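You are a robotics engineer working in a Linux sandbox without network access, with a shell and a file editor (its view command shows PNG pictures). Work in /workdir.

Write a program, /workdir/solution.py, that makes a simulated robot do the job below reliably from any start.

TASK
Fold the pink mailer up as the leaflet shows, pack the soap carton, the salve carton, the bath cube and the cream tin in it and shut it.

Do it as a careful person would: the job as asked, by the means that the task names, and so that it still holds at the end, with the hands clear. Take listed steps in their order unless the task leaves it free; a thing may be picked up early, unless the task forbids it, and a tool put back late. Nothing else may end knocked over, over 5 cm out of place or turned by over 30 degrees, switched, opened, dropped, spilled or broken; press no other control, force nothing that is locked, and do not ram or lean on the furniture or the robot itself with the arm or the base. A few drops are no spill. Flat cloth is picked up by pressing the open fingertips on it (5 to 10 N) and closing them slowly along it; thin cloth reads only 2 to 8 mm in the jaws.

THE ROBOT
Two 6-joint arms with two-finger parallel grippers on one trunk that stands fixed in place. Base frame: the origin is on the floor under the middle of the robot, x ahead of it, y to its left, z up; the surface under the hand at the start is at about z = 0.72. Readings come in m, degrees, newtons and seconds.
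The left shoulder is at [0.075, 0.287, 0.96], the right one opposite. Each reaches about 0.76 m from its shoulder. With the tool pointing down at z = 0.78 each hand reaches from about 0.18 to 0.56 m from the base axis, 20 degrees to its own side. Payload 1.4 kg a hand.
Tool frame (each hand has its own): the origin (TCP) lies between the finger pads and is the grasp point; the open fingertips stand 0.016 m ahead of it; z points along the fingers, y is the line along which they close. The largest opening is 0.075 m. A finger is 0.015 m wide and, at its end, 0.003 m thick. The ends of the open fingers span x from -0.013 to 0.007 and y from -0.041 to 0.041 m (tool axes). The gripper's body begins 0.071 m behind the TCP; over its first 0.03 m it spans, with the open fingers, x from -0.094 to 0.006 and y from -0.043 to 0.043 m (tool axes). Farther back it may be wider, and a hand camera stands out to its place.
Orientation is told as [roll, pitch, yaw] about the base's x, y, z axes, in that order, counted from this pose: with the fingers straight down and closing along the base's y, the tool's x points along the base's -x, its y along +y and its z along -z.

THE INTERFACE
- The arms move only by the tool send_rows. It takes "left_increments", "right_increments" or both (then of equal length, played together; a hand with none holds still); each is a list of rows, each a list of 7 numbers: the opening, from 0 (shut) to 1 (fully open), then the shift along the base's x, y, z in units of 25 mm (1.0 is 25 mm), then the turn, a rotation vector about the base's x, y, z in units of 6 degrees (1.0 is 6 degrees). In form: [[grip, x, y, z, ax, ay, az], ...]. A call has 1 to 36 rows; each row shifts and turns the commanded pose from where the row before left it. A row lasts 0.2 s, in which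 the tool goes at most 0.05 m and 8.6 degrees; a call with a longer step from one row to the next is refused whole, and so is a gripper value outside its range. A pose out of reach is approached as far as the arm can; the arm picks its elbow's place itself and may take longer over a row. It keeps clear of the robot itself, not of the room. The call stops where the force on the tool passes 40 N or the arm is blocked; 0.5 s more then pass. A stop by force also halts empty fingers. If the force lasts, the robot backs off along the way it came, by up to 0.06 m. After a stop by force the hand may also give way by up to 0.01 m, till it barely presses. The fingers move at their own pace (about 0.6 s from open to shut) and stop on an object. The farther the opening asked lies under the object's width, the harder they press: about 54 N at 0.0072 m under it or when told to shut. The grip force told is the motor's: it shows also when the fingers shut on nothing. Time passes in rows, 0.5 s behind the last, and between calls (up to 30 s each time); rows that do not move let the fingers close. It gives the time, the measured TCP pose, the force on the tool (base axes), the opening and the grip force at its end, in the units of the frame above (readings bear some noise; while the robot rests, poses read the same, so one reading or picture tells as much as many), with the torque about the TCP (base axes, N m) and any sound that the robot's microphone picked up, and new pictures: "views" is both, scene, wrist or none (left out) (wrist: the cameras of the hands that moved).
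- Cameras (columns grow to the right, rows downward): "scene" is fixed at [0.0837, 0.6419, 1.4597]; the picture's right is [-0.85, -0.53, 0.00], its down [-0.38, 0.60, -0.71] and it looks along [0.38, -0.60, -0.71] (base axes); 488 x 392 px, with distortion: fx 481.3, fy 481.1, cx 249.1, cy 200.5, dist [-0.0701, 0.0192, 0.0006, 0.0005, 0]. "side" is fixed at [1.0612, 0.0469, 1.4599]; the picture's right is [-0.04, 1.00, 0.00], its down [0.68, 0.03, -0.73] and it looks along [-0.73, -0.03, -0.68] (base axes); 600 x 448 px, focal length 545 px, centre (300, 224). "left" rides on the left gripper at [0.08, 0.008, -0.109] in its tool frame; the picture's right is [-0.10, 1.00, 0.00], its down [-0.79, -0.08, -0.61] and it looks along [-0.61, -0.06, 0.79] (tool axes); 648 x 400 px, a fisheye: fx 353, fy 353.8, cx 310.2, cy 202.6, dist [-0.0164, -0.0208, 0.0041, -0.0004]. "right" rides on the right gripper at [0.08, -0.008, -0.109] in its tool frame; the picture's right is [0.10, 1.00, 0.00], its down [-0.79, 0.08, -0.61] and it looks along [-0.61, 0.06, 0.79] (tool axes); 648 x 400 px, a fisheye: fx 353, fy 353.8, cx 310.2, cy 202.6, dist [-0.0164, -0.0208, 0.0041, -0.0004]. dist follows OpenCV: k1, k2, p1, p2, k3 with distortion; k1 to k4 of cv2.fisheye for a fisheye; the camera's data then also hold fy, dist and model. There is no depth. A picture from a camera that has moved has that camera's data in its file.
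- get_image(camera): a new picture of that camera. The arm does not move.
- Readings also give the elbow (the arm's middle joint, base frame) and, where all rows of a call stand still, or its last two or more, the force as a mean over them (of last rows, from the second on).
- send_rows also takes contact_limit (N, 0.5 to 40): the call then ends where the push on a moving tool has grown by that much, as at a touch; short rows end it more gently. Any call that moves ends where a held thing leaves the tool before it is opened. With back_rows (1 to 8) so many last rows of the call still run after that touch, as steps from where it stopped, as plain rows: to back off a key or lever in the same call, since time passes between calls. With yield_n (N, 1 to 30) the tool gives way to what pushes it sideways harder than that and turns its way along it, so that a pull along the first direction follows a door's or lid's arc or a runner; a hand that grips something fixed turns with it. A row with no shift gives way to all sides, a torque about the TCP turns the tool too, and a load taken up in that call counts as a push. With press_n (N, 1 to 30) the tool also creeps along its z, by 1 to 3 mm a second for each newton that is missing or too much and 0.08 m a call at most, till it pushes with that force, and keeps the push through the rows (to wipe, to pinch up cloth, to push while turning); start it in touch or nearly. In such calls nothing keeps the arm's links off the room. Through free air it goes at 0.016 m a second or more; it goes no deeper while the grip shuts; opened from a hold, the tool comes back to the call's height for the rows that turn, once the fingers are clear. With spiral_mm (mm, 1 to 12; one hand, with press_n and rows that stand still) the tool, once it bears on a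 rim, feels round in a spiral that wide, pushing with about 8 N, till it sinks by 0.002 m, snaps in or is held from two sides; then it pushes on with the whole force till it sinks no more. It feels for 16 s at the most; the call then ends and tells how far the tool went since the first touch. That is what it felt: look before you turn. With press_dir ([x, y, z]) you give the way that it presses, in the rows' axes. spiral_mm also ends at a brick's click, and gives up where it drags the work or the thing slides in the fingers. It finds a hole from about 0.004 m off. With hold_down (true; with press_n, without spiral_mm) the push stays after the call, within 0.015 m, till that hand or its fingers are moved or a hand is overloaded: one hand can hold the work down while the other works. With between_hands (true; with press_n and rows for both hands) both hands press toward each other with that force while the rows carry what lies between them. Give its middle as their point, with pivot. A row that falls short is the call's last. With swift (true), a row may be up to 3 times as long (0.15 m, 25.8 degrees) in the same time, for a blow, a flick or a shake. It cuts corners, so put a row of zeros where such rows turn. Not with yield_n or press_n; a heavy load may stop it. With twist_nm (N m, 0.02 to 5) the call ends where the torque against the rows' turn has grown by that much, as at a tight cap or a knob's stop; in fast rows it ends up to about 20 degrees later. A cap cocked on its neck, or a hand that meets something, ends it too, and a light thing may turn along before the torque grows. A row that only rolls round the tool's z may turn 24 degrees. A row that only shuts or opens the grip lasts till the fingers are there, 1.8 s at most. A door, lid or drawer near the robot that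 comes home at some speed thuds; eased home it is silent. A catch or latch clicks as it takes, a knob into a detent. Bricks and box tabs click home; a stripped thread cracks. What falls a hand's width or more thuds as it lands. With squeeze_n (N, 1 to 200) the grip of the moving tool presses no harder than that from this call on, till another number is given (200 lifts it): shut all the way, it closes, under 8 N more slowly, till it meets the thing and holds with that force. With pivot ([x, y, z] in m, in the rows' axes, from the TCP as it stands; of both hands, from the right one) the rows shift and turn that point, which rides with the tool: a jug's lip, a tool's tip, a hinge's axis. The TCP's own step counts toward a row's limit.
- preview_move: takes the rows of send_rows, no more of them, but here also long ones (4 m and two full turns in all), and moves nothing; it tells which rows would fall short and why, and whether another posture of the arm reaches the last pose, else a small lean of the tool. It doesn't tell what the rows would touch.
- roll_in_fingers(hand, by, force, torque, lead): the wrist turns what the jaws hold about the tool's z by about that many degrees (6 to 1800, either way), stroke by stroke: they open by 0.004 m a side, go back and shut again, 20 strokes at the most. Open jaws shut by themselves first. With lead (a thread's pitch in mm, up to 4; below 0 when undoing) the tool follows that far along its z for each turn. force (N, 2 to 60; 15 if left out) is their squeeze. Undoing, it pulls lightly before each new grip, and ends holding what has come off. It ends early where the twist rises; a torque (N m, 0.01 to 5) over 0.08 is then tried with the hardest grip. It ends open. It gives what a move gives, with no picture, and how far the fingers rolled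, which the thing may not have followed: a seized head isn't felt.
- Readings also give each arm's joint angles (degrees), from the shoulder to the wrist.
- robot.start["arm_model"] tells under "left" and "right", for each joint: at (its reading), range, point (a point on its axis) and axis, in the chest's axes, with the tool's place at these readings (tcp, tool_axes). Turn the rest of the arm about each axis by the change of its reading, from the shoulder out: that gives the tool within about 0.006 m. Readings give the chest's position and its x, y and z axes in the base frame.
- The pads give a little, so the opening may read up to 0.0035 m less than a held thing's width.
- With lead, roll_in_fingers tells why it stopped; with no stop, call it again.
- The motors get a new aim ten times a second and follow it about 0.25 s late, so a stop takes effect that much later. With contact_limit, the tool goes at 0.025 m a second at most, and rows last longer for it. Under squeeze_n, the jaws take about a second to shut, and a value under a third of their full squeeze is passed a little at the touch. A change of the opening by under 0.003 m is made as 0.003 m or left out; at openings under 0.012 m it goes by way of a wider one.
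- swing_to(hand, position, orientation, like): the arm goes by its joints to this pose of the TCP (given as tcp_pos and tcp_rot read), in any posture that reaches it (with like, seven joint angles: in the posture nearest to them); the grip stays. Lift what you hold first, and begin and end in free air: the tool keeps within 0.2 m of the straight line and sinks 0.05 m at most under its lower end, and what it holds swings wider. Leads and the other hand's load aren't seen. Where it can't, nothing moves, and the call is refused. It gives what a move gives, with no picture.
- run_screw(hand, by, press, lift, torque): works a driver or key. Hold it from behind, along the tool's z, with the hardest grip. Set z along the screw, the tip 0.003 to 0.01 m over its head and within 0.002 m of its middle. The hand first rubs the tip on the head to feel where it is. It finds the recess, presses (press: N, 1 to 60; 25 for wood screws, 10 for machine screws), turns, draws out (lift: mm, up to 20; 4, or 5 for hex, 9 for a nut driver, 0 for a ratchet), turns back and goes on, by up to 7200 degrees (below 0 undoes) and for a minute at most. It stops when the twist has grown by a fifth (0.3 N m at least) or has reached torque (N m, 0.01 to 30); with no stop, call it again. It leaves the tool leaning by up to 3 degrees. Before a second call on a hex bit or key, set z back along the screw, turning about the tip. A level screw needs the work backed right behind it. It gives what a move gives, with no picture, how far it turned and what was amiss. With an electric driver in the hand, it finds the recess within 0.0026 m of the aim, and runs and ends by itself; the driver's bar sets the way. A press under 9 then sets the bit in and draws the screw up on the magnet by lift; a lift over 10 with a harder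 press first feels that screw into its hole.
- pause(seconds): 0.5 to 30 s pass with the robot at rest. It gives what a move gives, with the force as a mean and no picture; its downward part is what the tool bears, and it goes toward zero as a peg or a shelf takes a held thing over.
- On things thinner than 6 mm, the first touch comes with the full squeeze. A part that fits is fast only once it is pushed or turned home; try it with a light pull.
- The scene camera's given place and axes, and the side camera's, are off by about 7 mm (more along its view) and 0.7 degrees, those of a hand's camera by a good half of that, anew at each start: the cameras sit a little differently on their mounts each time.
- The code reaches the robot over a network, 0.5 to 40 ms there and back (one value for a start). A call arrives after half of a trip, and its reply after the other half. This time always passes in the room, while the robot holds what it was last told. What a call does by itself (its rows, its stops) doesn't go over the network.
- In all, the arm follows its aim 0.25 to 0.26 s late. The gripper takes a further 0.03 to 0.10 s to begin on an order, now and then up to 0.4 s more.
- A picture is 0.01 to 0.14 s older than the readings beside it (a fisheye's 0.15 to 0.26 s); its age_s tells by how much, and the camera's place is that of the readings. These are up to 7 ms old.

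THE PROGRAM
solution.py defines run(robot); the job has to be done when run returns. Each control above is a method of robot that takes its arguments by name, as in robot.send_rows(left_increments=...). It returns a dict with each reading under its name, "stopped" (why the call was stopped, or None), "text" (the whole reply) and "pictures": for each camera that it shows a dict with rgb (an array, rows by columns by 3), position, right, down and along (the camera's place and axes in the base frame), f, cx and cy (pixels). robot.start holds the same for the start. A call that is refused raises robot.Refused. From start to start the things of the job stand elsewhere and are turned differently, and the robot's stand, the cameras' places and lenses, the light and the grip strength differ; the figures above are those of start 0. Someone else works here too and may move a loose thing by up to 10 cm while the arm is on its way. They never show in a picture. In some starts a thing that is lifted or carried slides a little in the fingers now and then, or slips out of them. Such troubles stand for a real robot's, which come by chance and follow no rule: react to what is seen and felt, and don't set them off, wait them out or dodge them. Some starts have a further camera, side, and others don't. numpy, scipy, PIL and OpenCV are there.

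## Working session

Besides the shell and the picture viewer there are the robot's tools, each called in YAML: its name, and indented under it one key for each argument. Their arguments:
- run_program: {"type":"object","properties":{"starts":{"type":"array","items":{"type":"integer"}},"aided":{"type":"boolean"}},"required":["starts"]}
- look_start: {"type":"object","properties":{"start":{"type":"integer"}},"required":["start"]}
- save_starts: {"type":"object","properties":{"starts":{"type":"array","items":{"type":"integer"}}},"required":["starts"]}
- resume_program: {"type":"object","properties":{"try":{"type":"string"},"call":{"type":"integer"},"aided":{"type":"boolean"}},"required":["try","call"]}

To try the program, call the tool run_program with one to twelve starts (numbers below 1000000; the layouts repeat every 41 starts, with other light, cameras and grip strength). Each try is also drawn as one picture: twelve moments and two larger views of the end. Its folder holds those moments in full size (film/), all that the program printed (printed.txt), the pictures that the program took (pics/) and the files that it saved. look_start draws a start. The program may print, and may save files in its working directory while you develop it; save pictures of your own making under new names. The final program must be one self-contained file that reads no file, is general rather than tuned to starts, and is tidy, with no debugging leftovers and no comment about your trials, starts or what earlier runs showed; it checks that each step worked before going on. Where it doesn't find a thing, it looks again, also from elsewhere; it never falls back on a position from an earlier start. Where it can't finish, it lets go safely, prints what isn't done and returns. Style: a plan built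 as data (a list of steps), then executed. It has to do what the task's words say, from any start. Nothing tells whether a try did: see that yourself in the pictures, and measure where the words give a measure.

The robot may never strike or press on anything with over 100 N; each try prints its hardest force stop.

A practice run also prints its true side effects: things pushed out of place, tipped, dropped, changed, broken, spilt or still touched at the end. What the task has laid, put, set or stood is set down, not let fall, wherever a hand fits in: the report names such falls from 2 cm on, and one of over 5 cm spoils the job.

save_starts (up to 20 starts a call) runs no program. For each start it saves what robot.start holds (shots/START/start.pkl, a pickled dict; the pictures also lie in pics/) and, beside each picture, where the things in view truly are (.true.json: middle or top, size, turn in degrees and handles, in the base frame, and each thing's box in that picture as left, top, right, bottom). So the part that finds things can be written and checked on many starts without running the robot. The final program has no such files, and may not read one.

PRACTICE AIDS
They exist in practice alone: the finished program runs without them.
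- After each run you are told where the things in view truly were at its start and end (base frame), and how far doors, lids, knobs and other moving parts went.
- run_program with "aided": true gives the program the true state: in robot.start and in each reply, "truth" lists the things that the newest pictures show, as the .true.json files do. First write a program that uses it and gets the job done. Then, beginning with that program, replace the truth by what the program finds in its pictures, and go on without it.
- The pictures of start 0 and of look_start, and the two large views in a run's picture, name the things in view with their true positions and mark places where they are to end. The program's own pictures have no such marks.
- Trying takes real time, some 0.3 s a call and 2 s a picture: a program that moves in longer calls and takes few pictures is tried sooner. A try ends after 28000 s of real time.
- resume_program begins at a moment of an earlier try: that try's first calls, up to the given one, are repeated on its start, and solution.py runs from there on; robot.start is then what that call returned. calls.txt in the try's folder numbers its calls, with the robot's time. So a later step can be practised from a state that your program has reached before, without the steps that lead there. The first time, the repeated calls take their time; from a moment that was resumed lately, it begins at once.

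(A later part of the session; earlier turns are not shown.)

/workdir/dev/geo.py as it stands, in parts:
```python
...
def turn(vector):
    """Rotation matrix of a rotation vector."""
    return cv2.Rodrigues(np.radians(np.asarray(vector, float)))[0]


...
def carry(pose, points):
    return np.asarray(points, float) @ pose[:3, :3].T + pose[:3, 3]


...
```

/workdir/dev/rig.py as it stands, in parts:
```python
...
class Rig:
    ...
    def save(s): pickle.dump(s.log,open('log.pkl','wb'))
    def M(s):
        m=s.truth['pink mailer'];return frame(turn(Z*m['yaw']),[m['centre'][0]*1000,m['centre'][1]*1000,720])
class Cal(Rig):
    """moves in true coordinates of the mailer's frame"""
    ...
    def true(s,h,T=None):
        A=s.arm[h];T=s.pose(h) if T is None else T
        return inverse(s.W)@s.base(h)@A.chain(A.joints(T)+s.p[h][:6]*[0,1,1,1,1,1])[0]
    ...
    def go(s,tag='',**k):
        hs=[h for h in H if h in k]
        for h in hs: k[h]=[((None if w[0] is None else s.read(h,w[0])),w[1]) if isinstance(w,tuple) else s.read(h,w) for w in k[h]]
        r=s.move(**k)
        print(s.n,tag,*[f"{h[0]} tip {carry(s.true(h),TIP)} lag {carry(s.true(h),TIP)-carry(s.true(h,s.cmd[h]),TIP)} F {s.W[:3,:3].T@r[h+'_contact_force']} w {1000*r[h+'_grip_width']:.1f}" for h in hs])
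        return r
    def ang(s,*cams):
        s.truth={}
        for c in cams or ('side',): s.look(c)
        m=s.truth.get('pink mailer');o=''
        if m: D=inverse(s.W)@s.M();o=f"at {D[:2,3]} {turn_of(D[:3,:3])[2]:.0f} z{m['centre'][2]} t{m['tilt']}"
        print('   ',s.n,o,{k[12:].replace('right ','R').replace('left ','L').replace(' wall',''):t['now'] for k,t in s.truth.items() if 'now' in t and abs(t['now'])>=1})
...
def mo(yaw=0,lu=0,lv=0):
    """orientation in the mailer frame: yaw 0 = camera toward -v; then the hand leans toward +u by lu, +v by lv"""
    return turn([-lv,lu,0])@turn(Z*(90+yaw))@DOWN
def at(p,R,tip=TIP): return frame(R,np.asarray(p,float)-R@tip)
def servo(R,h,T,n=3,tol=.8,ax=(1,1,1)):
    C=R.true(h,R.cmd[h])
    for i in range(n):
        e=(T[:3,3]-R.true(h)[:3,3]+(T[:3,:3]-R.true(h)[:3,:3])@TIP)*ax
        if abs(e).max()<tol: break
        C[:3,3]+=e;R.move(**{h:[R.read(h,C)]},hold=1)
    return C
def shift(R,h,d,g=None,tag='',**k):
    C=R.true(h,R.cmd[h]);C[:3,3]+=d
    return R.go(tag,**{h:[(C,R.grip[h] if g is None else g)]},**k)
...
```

run_program:
  starts: [37]
  aided: true

```text
start 37: the program ran to its end; ended at 55 s after 60 calls; force stops 0; side effects: parcel is still touched; picture: runs/007_start37/film.png
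truly, at the start (base frame, m): pink mailer middle [0.366, -0.018, 0.721], turned -85.0 degrees; soap carton middle [0.311, 0.261, 0.73], turned -88.0 degrees; pink mailer inside top [0.37, -0.017, 0.723], turned -85.0 degrees; salve carton middle [0.319, -0.34, 0.73], turned -75.0 degrees; bath cube middle [0.396, 0.298, 0.731], turned -88.0 degrees; cream tin middle [0.391, -0.326, 0.729], turned -92.0 degrees; pink mailer left outer wall middle [0.354, 0.109, 0.721], turned to -0.0 degrees (shut 90.0, open 0.0); pink mailer left wall top middle [0.351, 0.141, 0.721], turned to 0.0 degrees (shut 90.0, open 0.0); pink mailer left front ear middle [0.274, 0.092, 0.721], turned to -0.0 degrees (shut 90.0, open 0.0); pink mailer right inner wall middle [0.384, -0.209, 0.721], turned to 0.0 degrees (shut 90.0, open 0.0); pink mailer right wall top middle [0.381, -0.177, 0.721], turned to 0.0 degrees (shut 90.0, open 0.0); pink mailer left inner wall middle [0.348, 0.173, 0.721], turned to 0.0 degrees (shut 90.0, open 0.0); pink mailer right front ear middle [0.296, -0.144, 0.721], turned to -0.0 degrees (shut 90.0, open 0.0); pink mailer right outer wall middle [0.378, -0.145, 0.721], turned to -0.0 degrees (shut 90.0, open 0.0); pink mailer left back ear middle [0.436, 0.108, 0.721], turned to 0.0 degrees (shut 90.0, open 0.0); pink mailer front wall middle [0.284, -0.026, 0.721], turned to 0.0 degrees (shut 90.0, open 0.0)
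truly, at the end (base frame, m): pink mailer middle [0.371, -0.024, 0.721], turned -83.0 degrees; soap carton middle [0.311, 0.261, 0.73], turned -88.0 degrees; pink mailer inside top [0.375, -0.023, 0.723], turned -83.0 degrees; salve carton middle [0.319, -0.34, 0.73], turned -75.0 degrees; bath cube middle [0.396, 0.298, 0.731], turned -88.0 degrees; cream tin middle [0.391, -0.326, 0.729], turned -92.0 degrees; pink mailer left outer wall middle [0.356, 0.103, 0.722], turned to 0.0 degrees (shut 90.0, open 0.0); pink mailer back wall middle [0.454, -0.014, 0.721], turned to -0.0 degrees (shut 90.0, open 0.0); pink mailer front wall middle [0.289, -0.034, 0.722], turned to 0.1 degrees (shut 90.0, open 0.0); pink mailer left back ear middle [0.438, 0.103, 0.722], turned to 0.0 degrees (shut 90.0, open 0.0); pink mailer left front ear middle [0.276, 0.084, 0.722], turned to 0.0 degrees (shut 90.0, open 0.0); pink mailer left wall top middle [0.352, 0.135, 0.722], turned to -0.0 degrees (shut 90.0, open 0.0); pink mailer right front ear middle [0.304, -0.151, 0.722], turned to 0.0 degrees (shut 90.0, open 0.0); pink mailer left inner wall middle [0.349, 0.166, 0.722], turned to -0.0 degrees (shut 90.0, open 0.0); pink mailer lid middle [0.534, -0.005, 0.721], turned to 0.0 degrees (shut 90.0, open 0.0); pink mailer right outer wall middle [0.386, -0.151, 0.722], turned to 0.0 degrees (shut 90.0, open 0.0)
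truly, parts that move: pink mailer left outer wall turns from 90 (shut) to 0 (open) degrees: -0 at the start, -0 to -0 on the way, 0 at the end; pink mailer left wall top turns from 90 (shut) to 0 (open) degrees: 0 at the start, 0 to 0 on the way, -0 at the end; pink mailer left front ear turns from 90 (shut) to 0 (open) degrees: -0 at the start, -0 to -0 on the way, 0 at the end; pink mailer right inner wall turns from 90 (shut) to 0 (open) degrees: 0 at the start, 0 to 0 on the way, 0 at the end; pink mailer right wall top turns from 90 (shut) to 0 (open) degrees: 0 at the start, 0 to 0 on the way, -0 at the end; pink mailer left inner wall turns from 90 (shut) to 0 (open) degrees: 0 at the start, 0 to 0 on the way, -0 at the end; pink mailer right front ear turns from 90 (shut) to 0 (open) degrees: -0 at the start, -0 to -0 on the way, 0 at the end; pink mailer right outer wall turns from 90 (shut) to 0 (open) degrees: -0 at the start, -0 to -0 on the way, 0 at the end
.5 -1.1  0.7] w 44.9
   finger [210.9   0.3   4.3]
    18 at [5.2 1.6] 0 z0.721 t0 {}
19  r tip [188.8  -1.2   8.4] lag [ 1.5  1.4 -1.7] F [-0.6  0.6 -0.9] w 44.9
   finger [210.9  -1.2   4.3]
    20 at [5.2 1.6] 0 z0.721 t0 {}
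21  r tip [189.2  -4.9   8.9] lag [ 1.9 -2.2 -5.2] F [-0.7  0.8 -0.4] w 44.9
   finger [211.3  -4.9   4.8]
    22 at [5.2 1.6] 0 z0.721 t0 {}
23  r tip [188.1  -5.1  13.1] lag [ 2.8 -2.4 -5.1] F [ 0.9  0.4 -0.8] w 44.9
   finger [210.2  -5.1   9. ]
    24 at [5.2 1.6] 0 z0.721 t0 {}
25  r tip [187.2  -5.4  16.6] lag [ 3.9 -2.7 -5.6] F [ 0.9  1.3 -1.1] w 44.9
   finger [209.2  -5.4  12.5]
    26 at [5.2 1.6] 0 z0.721 t0 {}
27  r tip [184.9  -7.7  20.4] lag [ 3.6 -5.  -5.9] F [ 0.1  0.6 -1.7] w 44.9
   finger [207.   -7.7  16.3]
    28 at [5.2 1.6] 0 z0.721 t0 {}
29  r tip [221.   -6.7  40.6] lag [-0.3 -4.  -5.7] F [ 0.   0.1 -1.6] w 44.9
    30 at [5.2 1.6] 0 z0.721 t0 {}
31  r tip [221.   -5.   91.4] lag [-0.2 -2.3 -4.9] F [-1.1 -0.2 -1.8] w 44.9
check -34.908282962447835
32  r tip [ 68.1 -76.8  16.4] lag [-1.9  2.1  2.6] F [0.7 0.6 1.5] w 72.9
[  69.3 -114.9    0.6]
43  r tip [ 70.  -79.2   5.9] lag [-1.9  1.9  4.9] F [1.2 0.1 5. ] w 64.9
   finger [  69.8 -111.3    0.9]
44  r tip [ 71.4 -82.3   4.9] lag [-0.4 -1.2  3.8] F [-0.3 -0.7  5.4] w 54.9
   finger [  71.3 -109.4    0.7]
45  r tip [ 73.4 -84.4   4. ] lag [ 1.5 -3.3  2.9] F [ 1.3 -1.6  4.9] w 44.9
   finger [  73.3 -106.6    0.7]
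46  r tip [ 73.3 -84.5   4.1] lag [ 1.4 -3.4 -1. ] F [ 0.9 -1.   2. ] w 44.9
   finger [  73.2 -106.7    0.8]
    47 at [6.4 4.5] 2 z0.721 t0 {}
48  r tip [ 73.3 -84.6   4.2] lag [ 1.4 -3.5 -5. ] F [-1.3  0.8 -1.3] w 44.9
   finger [  73.2 -106.8    0.9]
    49 at [6.4 4.5] 2 z0.721 t0 {}
50  r tip [ 73.1 -84.    8.3] lag [ 1.3 -2.9 -5. ] F [-0.6  0.1 -2.3] w 44.9
   finger [  73.1 -106.2    5. ]
    51 at [6.4 4.5] 2 z0.721 t0 {}
52  r tip [ 74.5 -84.4  11.3] lag [ 2.6 -5.4 -6. ] F [-0.  -0.4 -0.9] w 44.9
   finger [  74.5 -106.7    8.1]
    53 at [6.4 4.5] 2 z0.721 t0 {}
54  r tip [ 73.1 -82.3  15.8] lag [ 1.2 -5.3 -5.6] F [-0.3 -0.3 -1.2] w 44.9
   finger [  73.2 -104.6   12.5]
    55 at [6.4 4.5] 2 z0.721 t0 {}
56  r tip [ 73.8 -79.7  19.1] lag [ 2.  -4.6 -6.4] F [ 0.2 -1.3 -1.2] w 44.9
   finger [  73.9 -101.9   15.8]
    57 at [6.4 4.5] 2 z0.721 t0 {}
58  r tip [  70.8 -113.7   41.9] lag [-1.1  1.4 -3.6] F [ 0.2  2.3 -0.5] w 44.9
    59 at [6.4 4.5] 2 z0.721 t0 {}
60  r tip [  73.8 -116.8   90.5] lag [ 1.9 -1.7 -5.1] F [ 1.6 -0.4 -1.5] w 44.9
```

```bash
cd /workdir; head -14 runs/007_start37/printed.txt | cut -c1-150
```

```text
1  l tip [-39.2   0.6  34.7] lag [0.8 0.7 4.7] F [-0.5 -1.2  0.3] w 0.0
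2 press l tip [-33.9   1.2   2.3] lag [ 6.1  1.2 18.3] F [-2.5 -2.8  7.5] w 0.0
check -34.15191989528691
3  r tip [186.9   2.8  19.9] lag [-0.3  2.8  4.8] F [-0.2 -0.1  1.8] w 75.0
[223.9   0.5   1.9]
14  r tip [188.7   0.7   8.7] lag [1.4 3.4 6.7] F [-0.3 -0.2  1.8] w 64.9
   finger [220.6   0.7   2.9]
15  r tip [188.5   2.    8.1] lag [1.2 4.7 6.1] F [-0.  -0.5  2. ] w 54.9
   finger [215.5   2.1   3.2]
16  r tip [188.3   1.8   8. ] lag [1.  4.5 5.9] F [ 0.4 -0.   1.6] w 44.9
   finger [210.4   1.9   3.8]
17  r tip [188.8   0.3   8.4] lag [1.5 2.9 2.3] F [-0.5 -1.1  0.7] w 44.9
   finger [210.9   0.3   4.3]
    18 at [5.2 1.6] 0 z0.721 t0 {}
```

```bash
cd /workdir/dev; cat > ../solution.py <<'E'
import sys; sys.path.insert(0,'/workdir/dev')
from rig import *
def run(robot):
    R=Cal(robot);h='right'
    RL=mo(-90,-20)
    R.go(left=[(at([-20,0,20],RL),1)],hold=1)
    R.go('press',left=[at([-26,0,-24],RL)],speed=5,hold=2)
    def F(sg): return carry(R.true(h),[0,sg*R.r[h+'_grip_width']*500,16])
    for RR,p,d,sg in ((mo(0,10,0),np.array([225.,0,0]),-X,-1),(mo(90,10,-10),np.array([70,-117.,0]),Y,1)):
        R.ang();R.W=R.M()
        tip=np.array([0,sg*37.5,16])
        R.go(right=[(at(p+[0,0,70],RR,tip),1),at(p+[0,0,8],RR,tip)],hold=1)
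        servo(R,h,at(p+[0,0,8],RR,tip),ax=(1,1,0));shift(R,h,[0,0,-13],speed=3,hold=2);print(F(sg))
        for g in (.8,.6,.4): shift(R,h,[0,0,0],g,hold=2);print('   finger',F(sg))
        R.ang()
        for k in range(5): shift(R,h,[0,0,6]+d*(k>2)*2,hold=1);print('   finger',F(sg));R.ang()
        shift(R,h,-d*40+[0,0,20],hold=1);R.ang()
        shift(R,h,[0,0,50],hold=1)
    R.save()
E
```

```text
(no output)
```

run_program:
  starts: [37]
  aided: true

```text
start 37: the program ran to its end; ended at 43 s after 46 calls; force stops 0; side effects: parcel is still touched; picture: runs/008_start37/film.png
truly, at the start (base frame, m): pink mailer middle [0.366, -0.018, 0.721], turned -85.0 degrees; soap carton middle [0.311, 0.261, 0.73], turned -88.0 degrees; pink mailer inside top [0.37, -0.017, 0.723], turned -85.0 degrees; salve carton middle [0.319, -0.34, 0.73], turned -75.0 degrees; bath cube middle [0.396, 0.298, 0.731], turned -88.0 degrees; cream tin middle [0.391, -0.326, 0.729], turned -92.0 degrees; pink mailer left outer wall middle [0.354, 0.109, 0.721], turned to -0.0 degrees (shut 90.0, open 0.0); pink mailer left wall top middle [0.351, 0.141, 0.721], turned to 0.0 degrees (shut 90.0, open 0.0); pink mailer left front ear middle [0.274, 0.092, 0.721], turned to -0.0 degrees (shut 90.0, open 0.0); pink mailer right inner wall middle [0.384, -0.209, 0.721], turned to 0.0 degrees (shut 90.0, open 0.0); pink mailer right wall top middle [0.381, -0.177, 0.721], turned to 0.0 degrees (shut 90.0, open 0.0); pink mailer left inner wall middle [0.348, 0.173, 0.721], turned to 0.0 degrees (shut 90.0, open 0.0); pink mailer right front ear middle [0.296, -0.144, 0.721], turned to -0.0 degrees (shut 90.0, open 0.0); pink mailer right outer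 wall middle [0.378, -0.145, 0.721], turned to -0.0 degrees (shut 90.0, open 0.0); pink mailer left back ear middle [0.436, 0.108, 0.721], turned to 0.0 degrees (shut 90.0, open 0.0); pink mailer front wall middle [0.284, -0.026, 0.721], turned to 0.0 degrees (shut 90.0, open 0.0)
truly, at the end (base frame, m): pink mailer middle [0.372, -0.013, 0.721], turned -83.0 degrees; soap carton middle [0.311, 0.261, 0.73], turned -88.0 degrees; pink mailer inside top [0.376, -0.012, 0.723], turned -83.0 degrees; salve carton middle [0.319, -0.34, 0.73], turned -75.0 degrees; bath cube middle [0.396, 0.298, 0.731], turned -88.0 degrees; cream tin middle [0.391, -0.326, 0.729], turned -92.0 degrees; pink mailer back wall middle [0.454, -0.002, 0.722], turned to 0.0 degrees (shut 90.0, open 0.0); pink mailer front wall middle [0.29, -0.024, 0.722], turned to 0.0 degrees (shut 90.0, open 0.0); pink mailer left outer wall middle [0.355, 0.114, 0.722], turned to 0.0 degrees (shut 90.0, open 0.0); pink mailer left back ear middle [0.437, 0.115, 0.722], turned to 0.0 degrees (shut 90.0, open 0.0); pink mailer left front ear middle [0.275, 0.094, 0.722], turned to 0.0 degrees (shut 90.0, open 0.0); pink mailer left wall top middle [0.351, 0.146, 0.722], turned to -0.0 degrees (shut 90.0, open 0.0); pink mailer right front ear middle [0.306, -0.141, 0.722], turned to 0.0 degrees (shut 90.0, open 0.0); pink mailer right outer wall middle [0.388, -0.139, 0.722], turned to 0.1 degrees (shut 90.0, open 0.0); pink mailer lid middle [0.535, 0.008, 0.722], turned to -0.0 degrees (shut 90.0, open 0.0); pink mailer right back ear middle [0.468, -0.12, 0.722], turned to 0.0 degrees (shut 90.0, open 0.0)
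truly, parts that move: pink mailer left outer wall turns from 90 (shut) to 0 (open) degrees: -0 at the start, -0 to -0 on the way, 0 at the end; pink mailer left wall top turns from 90 (shut) to 0 (open) degrees: 0 at the start, 0 to 0 on the way, -0 at the end; pink mailer left front ear turns from 90 (shut) to 0 (open) degrees: -0 at the start, -0 to -0 on the way, 0 at the end; pink mailer right inner wall turns from 90 (shut) to 0 (open) degrees: 0 at the start, 0 to 1.4 on the way, 1.1 at the end; pink mailer right wall top turns from 90 (shut) to 0 (open) degrees: 0 at the start, 0 to 1.7 on the way, 0.9 at the end; pink mailer left inner wall turns from 90 (shut) to 0 (open) degrees: 0 at the start, 0 to 0 on the way, -0 at the end; pink mailer right front ear turns from 90 (shut) to 0 (open) degrees: -0 at the start, -0 to -0 on the way, 0 at the end; pink mailer right outer wall turns from 90 (shut) to 0 (open) degrees: -0 at the start, -0 to 3.2 on the way, 0.1 at the end
, 'Router': 3.2}
17  r tip [191.3  -5.2  20.6] lag [ 4.7 -2.6 -5.8] F [ 0.5 -0.9 -2. ] w 30.2
   finger [206.1  -5.2  17.8]
    18 at [-1.   0.1] 0 z0.721 t0 {'Rinner': 1.1, 'Rwall top': 1.0}
19  r tip [188.6  -7.4  26.3] lag [ 4.  -4.9 -6.1] F [ 0.5 -0.  -1.2] w 30.2
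   finger [203.4  -7.4  23.4]
    20 at [-1.   0.1] 0 z0.721 t0 {'Rinner': 1.1, 'Rwall top': 1.0}
21  r tip [224.5  -7.4  47.3] lag [-0.1 -4.9 -5.1] F [-0.1 -0.7 -0.9] w 30.2
    22 at [-1.   0.1] 0 z0.721 t0 {'Rinner': 1.1, 'Rwall top': 1.0}
23  r tip [224.6  -7.2  97.4] lag [ 0.1 -4.6 -5.1] F [-0.2 -0.5 -1.6] w 30.2
    24 at [-1.   0.1] 0 z0.721 t0 {'Rinner': 1.1, 'Rwall top': 1.0}
25  r tip [ 74.4 -60.6  50.5] lag [ 3.7 19.6 35.5] F [ 10.1 -13.1  27.7] w 74.5
  !! 28 None [('right hand out of reach, approached as far as the arm can', "row 1 (row 1: the arm would meet the robot's body; short by 0.011 m and 0.0 degrees)")]
29  r tip [ 69.2 -61.1  47.5] lag [ 0.1  2.9 12.3] F [12.7 -0.5 22.4] w 75.0
[ 62.9 -93.9  30.6]
30  r tip [ 70.3 -55.3  49.7] lag [ 1.2  8.7 14.3] F [12.8  1.5 21.3] w 61.4
   finger [ 64.8 -81.7  35. ]
31  r tip [ 71.9 -49.6  52.8] lag [ 2.8 14.4 17.4] F [12.8  2.3 21. ] w 47.1
   finger [ 67.4 -69.5  41. ]
32  r tip [ 73.4 -43.7  56.2] lag [ 4.3 20.3 20.7] F [14.6  4.7 22.3] w 31.9
   finger [ 70.1 -56.9  47.8]
    33 at [-3.5  6.3] 2 z0.721 t0 {'Rinner': 1.1}
34  r tip [ 73.7 -43.7  56.6] lag [ 4.6 20.3 15. ] F [11.8  6.4 16.3] w 31.7
   finger [ 70.5 -56.8  48.3]
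    35 at [-3.5  6.3] 2 z0.721 t0 {'Rinner': 1.1}
36  r tip [ 73.9 -48.1  56.9] lag [ 4.8 15.9  9.2] F [ 9.5  8.5 13.3] w 31.6
   finger [ 71.  -61.4  48.8]
    37 at [-3.5  6.3] 2 z0.721 t0 {'Rinner': 1.1}
38  r tip [ 73.8 -57.6  57.1] lag [4.7 6.5 3.3] F [ 7.8  8.6 12.2] w 31.5
   finger [ 71.2 -71.2  49.5]
    39 at [-3.5  6.3] 2 z0.721 t0 {'Rinner': 1.1}
40  r tip [  64.2 -123.    31.1] lag [ -4.9 -60.9 -28.7] F [ 1.4 -0.3  1.6] w 30.0
   finger [  63.7 -137.6   27.6]
    41 at [-3.5  6.3] 2 z0.721 t0 {}
42  r tip [  70.5 -129.8   28.9] lag [  1.4 -69.7 -37. ] F [ 0.  -0.9 -1.8] w 30.0
   finger [  70.2 -144.5   25.9]
    43 at [-3.5  6.3] 2 z0.721 t0 {}
  !! 44 None [('right hand out of reach, approached as far as the arm can', "row 2 (row 2: the arm would meet the robot's body; short by 0.018 m and 0.0 degrees)")]
44  r tip [  65.2 -148.1   44.6] lag [0. 0. 0.] F [-1.4  2.  -0.7] w 30.0
    45 at [-3.5  6.3] 2 z0.721 t0 {}
46  r tip [  70.3 -152.6   91.9] lag [ 5.1 -4.5 -2.7] F [-0.4  0.4 -1.5] w 30.0
```

```bash
cd /workdir; cat $(ls -d runs/* | tail -1)/printed.txt | cut -c1-200 | head -22
```

```text
1  l tip [-24.2  -0.7  21.7] lag [-4.2 -0.7  1.7] F [-2.4 -1.7  0.3] w 75.0
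2 press l tip [-21.3   3.    2.5] lag [ 4.7  3.  26.6] F [-2.5 -1.4 14.1] w 75.0
    3 at [0. 0.] 0 z0.721 t0 {}
4  r tip [187.6   2.6  19.7] lag [-0.5  2.6  4.7] F [-0.3 -0.1  1.8] w 75.0
6  r tip [188.2   0.1   6.7] lag [-0.5  2.7  4.6] F [0.7 0.5 2.3] w 75.0
[225.    0.1  -0.1]
7  r tip [189.9   0.1   6.2] lag [1.3 2.7 4.1] F [ 0.6 -1.1  1.9] w 60.1
   finger [219.5   0.1   0.7]
8  r tip [195.2   0.2   5.5] lag [6.5 2.8 3.3] F [1.  0.4 1.2] w 45.1
   finger [217.4   0.3   1.7]
9  r tip [201.    0.3   4.2] lag [12.4  2.9  2. ] F [ 3.4 -0.7  1. ] w 30.4
   finger [216.1   0.3   1.9]
    10 at [-1.   0.1] 0 z0.721 t0 {}
11  r tip [201.1  -0.    4.4] lag [12.5  2.5 -3.9] F [ 2.7  1.7 -0.2] w 30.4
   finger [216.1   0.    2.1]
    12 at [-1.   0.1] 0 z0.721 t0 {}
13  r tip [201.4  -0.5   7.9] lag [12.8  2.  -6.5] F [ 2.1  0.3 -0.9] w 30.3
   finger [216.4  -0.5   5.6]
    14 at [-1.   0.1] 0 z0.721 t0 {'Router': 1.7}
15  r tip [201.1  -0.4  13.2] lag [12.5  2.1 -7.1] F [ 2.   0.4 -1.8] w 30.3
   finger [216.1  -0.4  11. ]
    16 at [-1.   0.1] 0 z0.721 t0 {'Rinner': 1.4, 'Rwall top': 1.7, 'Router': 3.2}
```

```bash
cd /workdir/dev; cat > ../solution.py <<'E'
import sys; sys.path.insert(0,'/workdir/dev')
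from rig import *
def run(robot):
    R=Cal(robot);h='right'
    RL=mo(-90,-25)
    R.go(left=[(at([-60,0,20],RL),1)],hold=1)
    R.go('press',left=[at([-66,0,-26],RL)],speed=5,hold=2)
    def F(sg): return carry(R.true(h),[0,sg*R.r[h+'_grip_width']*500,16])
    RR,p,d,sg=(mo(0,30,0),np.array([226.,0,0]),-X,-1)
    R.ang();R.W=R.M();g=.4
    tip=np.array([0,sg*37.5*g,16])
    R.go(right=[(at(p+[0,0,70],RR,tip),g),at(p+[0,0,8],RR,tip)],hold=1)
    shift(R,h,[0,0,-13],speed=3,hold=2);print(F(sg))
    for k in range(3): shift(R,h,d*10,hold=2,speed=3);print('   finger',F(sg))
    for k in range(8): shift(R,h,[-k*1.0,0,7],hold=1,speed=3);print('   finger',F(sg));R.ang()
    shift(R,h,-d*80+[0,0,-10],hold=1);R.ang()
    R.save()
E
```

```text
(no output)
```

run_program:
  starts: [37]
  aided: true

```text
start 37: the program ran to its end; ended at 29 s after 26 calls; force stops 0; side effects: parcel is still touched; picture: runs/009_start37/film.png
truly, at the start (base frame, m): pink mailer middle [0.366, -0.018, 0.721], turned -85.0 degrees; soap carton middle [0.311, 0.261, 0.73], turned -88.0 degrees; pink mailer inside top [0.37, -0.017, 0.723], turned -85.0 degrees; salve carton middle [0.319, -0.34, 0.73], turned -75.0 degrees; bath cube middle [0.396, 0.298, 0.731], turned -88.0 degrees; cream tin middle [0.391, -0.326, 0.729], turned -92.0 degrees; pink mailer left outer wall middle [0.354, 0.109, 0.721], turned to -0.0 degrees (shut 90.0, open 0.0); pink mailer left wall top middle [0.351, 0.141, 0.721], turned to 0.0 degrees (shut 90.0, open 0.0); pink mailer left front ear middle [0.274, 0.092, 0.721], turned to -0.0 degrees (shut 90.0, open 0.0); pink mailer right inner wall middle [0.384, -0.209, 0.721], turned to 0.0 degrees (shut 90.0, open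 0.0); pink mailer right wall top middle [0.381, -0.177, 0.721], turned to 0.0 degrees (shut 90.0, open 0.0); pink mailer left inner wall middle [0.348, 0.173, 0.721], turned to 0.0 degrees (shut 90.0, open 0.0); pink mailer right front ear middle [0.296, -0.144, 0.721], turned to -0.0 degrees (shut 90.0, open 0.0); pink mailer right outer wall middle [0.378, -0.145, 0.721], turned to -0.0 degrees (shut 90.0, open 0.0); pink mailer left back ear middle [0.436, 0.108, 0.721], turned to 0.0 degrees (shut 90.0, open 0.0); pink mailer front wall middle [0.284, -0.026, 0.721], turned to 0.0 degrees (shut 90.0, open 0.0)
truly, at the end (base frame, m): pink mailer middle [0.366, -0.018, 0.721], turned -85.0 degrees; soap carton middle [0.311, 0.261, 0.73], turned -88.0 degrees; pink mailer inside top [0.37, -0.018, 0.723], turned -85.0 degrees; salve carton middle [0.319, -0.34, 0.73], turned -75.0 degrees; bath cube middle [0.396, 0.298, 0.731], turned -88.0 degrees; cream tin middle [0.391, -0.326, 0.729], turned -92.0 degrees; pink mailer left outer wall middle [0.354, 0.109, 0.721], turned to 0.0 degrees (shut 90.0, open 0.0); pink mailer right inner wall middle [0.385, -0.209, 0.722], turned to -0.3 degrees (shut 90.0, open 0.0); pink mailer left wall top middle [0.351, 0.141, 0.722], turned to -0.0 degrees (shut 90.0, open 0.0); pink mailer left back ear middle [0.436, 0.108, 0.721], turned to 0.0 degrees (shut 90.0, open 0.0); pink mailer left front ear middle [0.274, 0.092, 0.722], turned to 0.0 degrees (shut 90.0, open 0.0); pink mailer right wall top middle [0.382, -0.177, 0.722], turned to -0.5 degrees (shut 90.0, open 0.0); pink mailer back wall middle [0.449, -0.01, 0.721], turned to 0.0 degrees (shut 90.0, open 0.0); pink mailer front wall middle [0.284, -0.026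, 0.722], turned to 0.0 degrees (shut 90.0, open 0.0); pink mailer left inner wall middle [0.348, 0.173, 0.722], turned to -0.0 degrees (shut 90.0, open 0.0); pink mailer right outer wall middle [0.379, -0.145, 0.722], turned to 0.5 degrees (shut 90.0, open 0.0)
truly, parts that move: pink mailer left outer wall turns from 90 (shut) to 0 (open) degrees: -0 at the start, -0 to -0 on the way, 0 at the end; pink mailer left wall top turns from 90 (shut) to 0 (open) degrees: 0 at the start, 0 to 0 on the way, -0 at the end; pink mailer left front ear turns from 90 (shut) to 0 (open) degrees: -0 at the start, -0 to -0 on the way, 0 at the end; pink mailer right inner wall turns from 90 (shut) to 0 (open) degrees: 0 at the start, -0.3 to 7.3 on the way, -0.3 at the end; pink mailer right wall top turns from 90 (shut) to 0 (open) degrees: 0 at the start, -0.5 to 7.5 on the way, -0.5 at the end; pink mailer left inner wall turns from 90 (shut) to 0 (open) degrees: 0 at the start, 0 to 0 on the way, -0 at the end; pink mailer right front ear turns from 90 (shut) to 0 (open) degrees: -0 at the start, -0 to -0 on the way, 0 at the end; pink mailer right outer wall turns from 90 (shut) to 0 (open) degrees: -0 at the start, -0 to 2.2 on the way, 0.5 at the end
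1  l tip [-59.3   1.3  24.6] lag [0.6 1.4 4.6] F [-0.5 -0.7  0.1] w 75.0
2 press l tip [-60.7   0.7   2.9] lag [ 5.3  0.8 28.9] F [-5.1 -5.2 19.8] w 75.0
    3 at [0. 0.] 0 z0.721 t0 {}
4  r tip [213.6   3.6  19.6] lag [0.3 3.6 3.7] F [0.3 1.4 1.2] w 30.2
5  r tip [213.6   3.    9. ] lag [0.4 3.  6.1] F [ 0.3 -0.4  2.6] w 30.2
[226.5   3.    1.2]
6  r tip [211.7   3.3   8.8] lag [8.5 3.3 5.8] F [3.3 0.6 3.2] w 30.2
   finger [224.6   3.2   0.9]
7  r tip [210.8   3.3   8.6] lag [17.6  3.4  5.7] F [6.2 1.6 6.1] w 30.3
   finger [223.9   3.1   1. ]
8  r tip [203.    5.1   8.3] lag [19.8  5.1  5.4] F [6.6 1.4 5.1] w 30.4
   finger [216.2   5.    0.9]
9  r tip [202.9   5.    8.5] lag [19.8  5.  -1.4] F [7.1 2.3 2.2] w 30.4
   finger [216.2   4.9   1.1]
    10 at [0. 0.] 0 z0.721 t0 {}
11  r tip [202.8   4.2   9.1] lag [20.7  4.3 -7.9] F [ 6.1  3.4 -0.8] w 30.6
   finger [216.2   4.2   1.7]
    12 at [0. 0.] 0 z0.721 t0 {}
13  r tip [202.1   4.1  13.6] lag [ 22.    4.2 -10.4] F [ 5.4  2.3 -1.6] w 30.6
   finger [215.6   4.2   6.5]
    14 at [0. 0.] 0 z0.721 t0 {'Rwall top': 1.0, 'Router': 1.5}
15  r tip [201.6   4.4  20.7] lag [ 24.5   4.4 -10.3] F [ 6.3  1.8 -1.2] w 30.6
   finger [215.2   4.5  13.6]
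    16 at [0. 0.] 0 z0.721 t0 {'Rinner': 3.6, 'Rwall top': 3.8, 'Router': 2.2}
17  r tip [199.6   4.5  28.2] lag [26.5  4.6 -9.8] F [ 7.1  0.5 -1. ] w 30.7
   finger [213.3   4.6  21.2]
    18 at [0. 0.] 0 z0.721 t0 {'Rinner': 7.3, 'Rwall top': 7.5, 'Router': 2.2}
19  r tip [171.5   0.8  39.2] lag [ 3.4  0.9 -5.8] F [ 0.4  2.6 -1. ] w 30.2
   finger [184.4   0.9  31.4]
    20 at [0. 0.] 0 z0.721 t0 {}
21  r tip [166.3   0.3  46.6] lag [ 4.2  0.4 -5.3] F [ 0.1  1.4 -1.5] w 30.2
   finger [179.2   0.3  38.8]
    22 at [0. 0.] 0 z0.721 t0 {}
23  r tip [158.4  -0.9  52.6] lag [ 3.4 -0.8 -6.4] F [ 0.9  2.  -0.7] w 30.2
   finger [171.3  -1.   44.7]
    24 at [0. 0.] 0 z0.721 t0 {}
25  r tip [234.8  -1.5  49.8] lag [-0.2 -1.4  0.9] F [-0.4 -3.   0.8] w 30.2
    26 at [0. 0.] 0 z0.721 t0 {}
```

```bash
cd /workdir/dev; cat > ../solution.py <<'E'
import sys; sys.path.insert(0,'/workdir/dev')
from rig import *
def run(robot):
    R=Cal(robot);h='right'
    RL=mo(-90,-25)
    R.go(left=[(at([-60,0,20],RL),1)],hold=1)
    R.go('press',left=[at([-66,0,-26],RL)],speed=5,hold=2)
    def F(sg): return carry(R.true(h),[0,sg*R.r[h+'_grip_width']*500,16])
    RR,p,d,sg=(mo(0,20,0),np.array([225.,0,0]),-X,-1)
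    g=.4
    tip=np.array([0,sg*37.5*g,16])
    R.go(right=[(at(p+[0,0,70],RR,tip),g),at(p+[0,0,8],RR,tip)],hold=1)
    shift(R,h,[0,0,-13],speed=3,hold=2)
    shift(R,h,d*30,hold=1,speed=6);print('   finger',F(sg))
    shift(R,h,[-2,0,32],hold=0,speed=15);print('   finger',F(sg));R.ang()
    shift(R,h,[40,0,-5],hold=1,speed=8);R.ang()
    RR=mo(0,45,0)
    R.go(right=[(at([232,0,10],RR),0),at([230,0,-2],RR)],hold=1)
    R.go('under',right=[at([200,0,0],RR)],speed=5,hold=1);R.ang()
    def P(a,r): return [98.3+r*math.cos(np.radians(a)),0,r*math.sin(np.radians(a))]
    RR=mo(0,60,0)
    R.go(right=[at(P(20,100),RR)],speed=8,hold=1);R.ang()
    R.go(right=[at(P(35,80),RR),at(P(40,50),RR)],speed=8,hold=1);R.ang()
    R.go(right=[at([170,0,30],RR)],speed=8,hold=1);R.ang()
    for a in (60,90,115):
        R.go(right=[at(P(b,48),RR) for b in range(30,a+1,10)]+[at(P(a,48),RR)],speed=8,hold=1);R.ang()
        R.go(right=[at(P(b,48),RR) for b in range(a,25,-10)]+[at([170,0,30],RR)],speed=8,hold=1);R.ang()
    robot.pause(seconds=20);R.ang()
    R.save()
E
```

```text
(no output)
```

run_program:
  starts: [37]
  aided: true

```text
start 37: the program ran to its end; ended at 70 s after 32 calls; force stops 0; side effects: parcel is still touched; picture: runs/010_start37/film.png
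truly, at the start (base frame, m): pink mailer middle [0.366, -0.018, 0.721], turned -85.0 degrees; soap carton middle [0.311, 0.261, 0.73], turned -88.0 degrees; pink mailer inside top [0.37, -0.017, 0.723], turned -85.0 degrees; salve carton middle [0.319, -0.34, 0.73], turned -75.0 degrees; bath cube middle [0.396, 0.298, 0.731], turned -88.0 degrees; cream tin middle [0.391, -0.326, 0.729], turned -92.0 degrees; pink mailer left outer wall middle [0.354, 0.109, 0.721], turned to -0.0 degrees (shut 90.0, open 0.0); pink mailer left wall top middle [0.351, 0.141, 0.721], turned to 0.0 degrees (shut 90.0, open 0.0); pink mailer left front ear middle [0.274, 0.092, 0.721], turned to -0.0 degrees (shut 90.0, open 0.0); pink mailer right inner wall middle [0.384, -0.209, 0.721], turned to 0.0 degrees (shut 90.0, open 0.0); pink mailer right wall top middle [0.381, -0.177, 0.721], turned to 0.0 degrees (shut 90.0, open 0.0); pink mailer left inner wall middle [0.348, 0.173, 0.721], turned to 0.0 degrees (shut 90.0, open 0.0); pink mailer right front ear middle [0.296, -0.144, 0.721], turned to -0.0 degrees (shut 90.0, open 0.0); pink mailer right outer wall middle [0.378, -0.145, 0.721], turned to -0.0 degrees (shut 90.0, open 0.0); pink mailer left back ear middle [0.436, 0.108, 0.721], turned to 0.0 degrees (shut 90.0, open 0.0); pink mailer front wall middle [0.284, -0.026, 0.721], turned to 0.0 degrees (shut 90.0, open 0.0)
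truly, at the end (base frame, m): pink mailer middle [0.367, -0.019, 0.721], turned -84.0 degrees; soap carton middle [0.311, 0.261, 0.73], turned -88.0 degrees; pink mailer inside top [0.371, -0.018, 0.723], turned -84.0 degrees; salve carton middle [0.319, -0.34, 0.73], turned -75.0 degrees; bath cube middle [0.396, 0.298, 0.731], turned -88.0 degrees; cream tin middle [0.391, -0.326, 0.729], turned -92.0 degrees; pink mailer right inner wall middle [0.386, -0.209, 0.722], turned to 0.0 degrees (shut 90.0, open 0.0); pink mailer right wall top middle [0.383, -0.178, 0.722], turned to -0.1 degrees (shut 90.0, open 0.0); pink mailer left outer wall middle [0.355, 0.108, 0.721], turned to 0.0 degrees (shut 90.0, open 0.0); pink mailer right outer wall middle [0.379, -0.146, 0.722], turned to 0.0 degrees (shut 90.0, open 0.0); pink mailer left wall top middle [0.352, 0.14, 0.722], turned to -0.0 degrees (shut 90.0, open 0.0); pink mailer left back ear middle [0.437, 0.107, 0.721], turned to 0.0 degrees (shut 90.0, open 0.0); pink mailer left front ear middle [0.274, 0.091, 0.721], turned to 0.0 degrees (shut 90.0, open 0.0); pink mailer back wall middle [0.45, -0.011, 0.721], turned to 0.0 degrees (shut 90.0, open 0.0); pink mailer right back ear middle [0.46, -0.129, 0.722], turned to 0.0 degrees (shut 90.0, open 0.0); pink mailer front wall middle [0.285, -0.027, 0.722], turned to 0.0 degrees (shut 90.0, open 0.0)
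truly, parts that move: pink mailer left outer wall turns from 90 (shut) to 0 (open) degrees: -0 at the start, -0 to -0 on the way, 0 at the end; pink mailer left wall top turns from 90 (shut) to 0 (open) degrees: 0 at the start, 0 to 0 on the way, -0 at the end; pink mailer left front ear turns from 90 (shut) to 0 (open) degrees: -0 at the start, -0 to -0 on the way, 0 at the end; pink mailer right inner wall turns from 90 (shut) to 0 (open) degrees: 0 at the start, 0 to 4.7 on the way, 0 at the end; pink mailer right wall top turns from 90 (shut) to 0 (open) degrees: 0 at the start, -0.1 to 5.1 on the way, -0.1 at the end; pink mailer left inner wall turns from 90 (shut) to 0 (open) degrees: 0 at the start, 0 to 0 on the way, -0 at the end; pink mailer right front ear turns from 90 (shut) to 0 (open) degrees: -0 at the start, -0 to -0 on the way, 0 at the end; pink mailer right outer wall turns from 90 (shut) to 0 (open) degrees: -0 at the start, -0 to 4.8 on the way, 0 at the end
1  l tip [-60.4   0.5  23.5] lag [-0.4  0.6  3.5] F [-1.3 -1.6  0.1] w 75.0
2 press l tip [-60.7   1.2   2.8] lag [ 5.3  1.3 28.9] F [-4.8 -4.4 19.6] w 75.0
3  r tip [210.8   3.9  17.6] lag [-0.3  3.9  4. ] F [-0.4  0.3  1.8] w 30.2
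4  r tip [211.1   3.5   6. ] lag [0.1 3.5 5.3] F [ 0.1 -0.6  2.7] w 30.2
5  r tip [203.7   4.2   4.9] lag [22.6  4.2  4.2] F [5.5 2.4 4.9] w 30.6
   finger [218.2   4.2   0.1]
6  r tip [200.2   3.7  25.2] lag [21.1  3.7 -7.5] F [ 4.5  2.2 -0.3] w 30.6
   finger [214.7   3.8  20.5]
    7 at [0. 0.] 0 z0.721 t0 {'Rinner': 4.7, 'Rwall top': 5.1, 'Router': 4.8}
8  r tip [219.7   0.3  28.3] lag [0.7 0.3 0.6] F [-0.4 -1.8  0.2] w 30.2
    9 at [0. 0.] 0 z0.721 t0 {}
10  r tip [230.3  -1.    2.1] lag [ 0.4 -1.   4.1] F [-1.  -2.9  3.1] w 0.0
11 under r tip [218.    3.7   2. ] lag [18.1  3.7  2. ] F [8.3 1.2 3.8] w 0.0
    12 at [0. 0.] 0 z0.721 t0 {}
13  r tip [192.9   0.3  35.1] lag [0.7 0.3 0.9] F [-2.2 -0.9  1. ] w 0.0
    14 at [0. 0.] 0 z0.721 t0 {}
15  r tip [139.8  -1.4  27.8] lag [ 3.2 -1.3 -4.3] F [ 0.9  0.9 -1.3] w 0.0
    16 at [0. 0.] 0 z0.721 t0 {}
17  r tip [167.7   1.1  33.8] lag [-2.2  1.1  3.9] F [-1.5 -3.1  0.5] w 0.0
    18 at [0. 0.] 0 z0.721 t0 {}
19  r tip [125.   -1.7  35.2] lag [ 2.7 -1.7 -6.3] F [ 0.9  1.9 -1. ] w 0.0
    20 at [0.1 1. ] 1 z0.721 t0 {}
21  r tip [168.5   0.6  32.8] lag [-1.5  0.6  2.9] F [-1.3 -1.4  0.9] w 0.0
    22 at [0.1 1. ] 1 z0.721 t0 {}
23  r tip [101.6  -0.8  41.3] lag [ 3.3 -0.8 -6.6] F [ 0.1  1.4 -1.1] w 0.0
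    24 at [0.1 1. ] 1 z0.721 t0 {}
25  r tip [168.    1.4  33.3] lag [-1.9  1.4  3.4] F [-1.1 -1.8  1.7] w 0.0
    26 at [0.1 1. ] 1 z0.721 t0 {}
27  r tip [80.8 -0.5 37.4] lag [ 2.8 -0.5 -6.1] F [ 1.5  1.4 -1.6] w 0.0
    28 at [0.1 1. ] 1 z0.721 t0 {}
29  r tip [168.    1.5  33. ] lag [-1.9  1.5  3. ] F [-1.9 -1.9  1.3] w 0.0
    30 at [1.1 0.9] 1 z0.721 t0 {}
    31 at [1.1 0.9] 1 z0.721 t0 {}
```

```bash
cd /workdir/dev; cat > ../solution.py <<'E'
import sys; sys.path.insert(0,'/workdir/dev')
from rig import *
def run(robot):
    R=Cal(robot);h='right'
    RL=mo(-90,-30)
    R.go(left=[(at([-70,10,20],RL),1)],hold=1)
    R.go('press',left=[at([-76,10,-26],RL)],speed=5,hold=2)
    def F(sg): return carry(R.true(h),[0,sg*R.r[h+'_grip_width']*500,16])
    g=.8;sg=1;tip=np.array([0,sg*37.5*g,16]);u=45
    def P(a,r,dz=0): return np.array([u,-54-r*math.cos(np.radians(a)),r*math.sin(np.radians(a))+dz])
    def O(lv): return turn([-lv,0,0])@mo(90,25,0)
    R.go(right=[(at(P(0,64,70),O(-10),tip),g),at(P(0,64,8),O(-10),tip)],hold=1)
    R.go(right=[at(P(0,64,-6),O(-10),tip)],speed=3,hold=2);print('   finger',F(sg))
    R.go(right=[at(P(0,36,-6),O(-10),tip)],speed=6,hold=1);print('   finger',F(sg))
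    for a in (15,30,45,60):
        R.go(right=[at(P(a,38,8),O(-10+a*.3),tip)],speed=8,hold=0);print('   finger',F(sg));R.ang()
    R.go(right=[at(P(60,70,8),O(0),tip)],speed=8,hold=0);R.ang()
    RR=mo(0,35,0)
    def P(a,r): return np.array([60,-54-r*math.cos(np.radians(a)),r*math.sin(np.radians(a))])
    R.save()
E
```

```text
(no output)
```

run_program:
  starts: [37]
  aided: true

```text
start 37: the program ran to its end; ended at 20 s after 15 calls; force stops 0; side effects: parcel is still touched; picture: runs/011_start37/film.png
truly, at the start (base frame, m): pink mailer middle [0.366, -0.018, 0.721], turned -85.0 degrees; soap carton middle [0.311, 0.261, 0.73], turned -88.0 degrees; pink mailer inside top [0.37, -0.017, 0.723], turned -85.0 degrees; salve carton middle [0.319, -0.34, 0.73], turned -75.0 degrees; bath cube middle [0.396, 0.298, 0.731], turned -88.0 degrees; cream tin middle [0.391, -0.326, 0.729], turned -92.0 degrees; pink mailer left outer wall middle [0.354, 0.109, 0.721], turned to -0.0 degrees (shut 90.0, open 0.0); pink mailer left wall top middle [0.351, 0.141, 0.721], turned to 0.0 degrees (shut 90.0, open 0.0); pink mailer left front ear middle [0.274, 0.092, 0.721], turned to -0.0 degrees (shut 90.0, open 0.0); pink mailer right inner wall middle [0.384, -0.209, 0.721], turned to 0.0 degrees (shut 90.0, open 0.0); pink mailer right wall top middle [0.381, -0.177, 0.721], turned to 0.0 degrees (shut 90.0, open 0.0); pink mailer left inner wall middle [0.348, 0.173, 0.721], turned to 0.0 degrees (shut 90.0, open 0.0); pink mailer right front ear middle [0.296, -0.144, 0.721], turned to -0.0 degrees (shut 90.0, open 0.0); pink mailer right outer wall middle [0.378, -0.145, 0.721], turned to -0.0 degrees (shut 90.0, open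 0.0); pink mailer left back ear middle [0.436, 0.108, 0.721], turned to 0.0 degrees (shut 90.0, open 0.0); pink mailer front wall middle [0.284, -0.026, 0.721], turned to 0.0 degrees (shut 90.0, open 0.0)
truly, at the end (base frame, m): pink mailer middle [0.371, -0.022, 0.721], turned -84.0 degrees; soap carton middle [0.311, 0.261, 0.73], turned -88.0 degrees; pink mailer inside top [0.375, -0.021, 0.723], turned -84.0 degrees; salve carton middle [0.319, -0.34, 0.73], turned -75.0 degrees; bath cube middle [0.396, 0.298, 0.731], turned -88.0 degrees; cream tin middle [0.391, -0.326, 0.729], turned -92.0 degrees; pink mailer left outer wall middle [0.358, 0.105, 0.722], turned to 0.0 degrees (shut 90.0, open 0.0); pink mailer left back ear middle [0.44, 0.105, 0.722], turned to 0.0 degrees (shut 90.0, open 0.0); pink mailer left wall top middle [0.355, 0.137, 0.722], turned to -0.0 degrees (shut 90.0, open 0.0); pink mailer front wall middle [0.289, -0.03, 0.722], turned to 0.6 degrees (shut 90.0, open 0.0); pink mailer left front ear middle [0.278, 0.088, 0.722], turned to 0.0 degrees (shut 90.0, open 0.0); pink mailer back wall middle [0.454, -0.013, 0.722], turned to 0.0 degrees (shut 90.0, open 0.0); pink mailer right front ear middle [0.302, -0.148, 0.722], turned to 0.0 degrees (shut 90.0, open 0.0); pink mailer left inner wall middle [0.351, 0.169, 0.722], turned to -0.0 degrees (shut 90.0, open 0.0); pink mailer right outer wall middle [0.384, -0.149, 0.722], turned to 0.0 degrees (shut 90.0, open 0.0); pink mailer right wall top middle [0.388, -0.181, 0.722], turned to 0.0 degrees (shut 90.0, open 0.0)
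truly, parts that move: pink mailer left outer wall turns from 90 (shut) to 0 (open) degrees: -0 at the start, -0 to -0 on the way, 0 at the end; pink mailer left wall top turns from 90 (shut) to 0 (open) degrees: 0 at the start, 0 to 0 on the way, -0 at the end; pink mailer left front ear turns from 90 (shut) to 0 (open) degrees: -0 at the start, -0 to -0 on the way, 0 at the end; pink mailer right inner wall turns from 90 (shut) to 0 (open) degrees: 0 at the start, 0 to 0 on the way, 0 at the end; pink mailer right wall top turns from 90 (shut) to 0 (open) degrees: 0 at the start, 0 to 0 on the way, 0 at the end; pink mailer left inner wall turns from 90 (shut) to 0 (open) degrees: 0 at the start, 0 to 0 on the way, -0 at the end; pink mailer right front ear turns from 90 (shut) to 0 (open) degrees: -0 at the start, -0 to -0 on the way, 0 at the end; pink mailer right outer wall turns from 90 (shut) to 0 (open) degrees: -0 at the start, -0 to -0 on the way, 0 at the end
1  l tip [-69.   11.2  23.5] lag [1.  1.2 3.6] F [-1.3 -3.   0.2] w 75.0
2 press l tip [-68.6  13.    3.5] lag [ 7.3  3.1 29.5] F [-5.3 -5.8 19.8] w 75.0
3  r tip [ 45.8 -86.4  16.9] lag [0.6 2.1 3.2] F [-0.2  1.   1.5] w 60.1
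4  r tip [ 45.7 -86.5   9.6] lag [0.5 2.1 9.9] F [ 2.3 -2.8 12.1] w 59.9
   finger [  45.2 -115.9    3.8]
5  r tip [ 46.6 -83.3   6.3] lag [  1.4 -22.8   6.5] F [ 3.2 -7.2 14.3] w 60.3
   finger [  46.1 -113.3    3.1]
6  r tip [ 47.  -67.1  17.2] lag [ 1.8 -6.2 -4. ] F [-0.  -0.4 -2. ] w 60.1
   finger [ 46.8 -97.1  14.3]
    7 at [4.4 4.6] 1 z0.721 t0 {}
8  r tip [ 45.2 -59.3  29.4] lag [ 0.  -2.3  1.4] F [ 0.6 -3.7  1. ] w 60.1
   finger [ 45.  -89.3  28.3]
    9 at [4.4 4.6] 1 z0.721 t0 {}
10  r tip [ 45.  -52.2  35.9] lag [-0.2 -1.3  2.3] F [ 0.3 -3.1  0.6] w 60.1
   finger [ 44.7 -82.2  36.9]
    11 at [4.4 4.6] 1 z0.721 t0 {}
12  r tip [ 45.6 -44.7  39.9] lag [ 0.4 -1.4  2.7] F [ 0.6 -3.3  0.7] w 60.1
   finger [ 45.3 -74.5  43.4]
    13 at [4.4 4.6] 1 z0.721 t0 {}
14  r tip [ 46.4 -60.   67.7] lag [ 1.2 -1.  -1.4] F [-1.2  3.4 -0.8] w 60.1
    15 at [4.4 4.6] 1 z0.721 t0 {}
```

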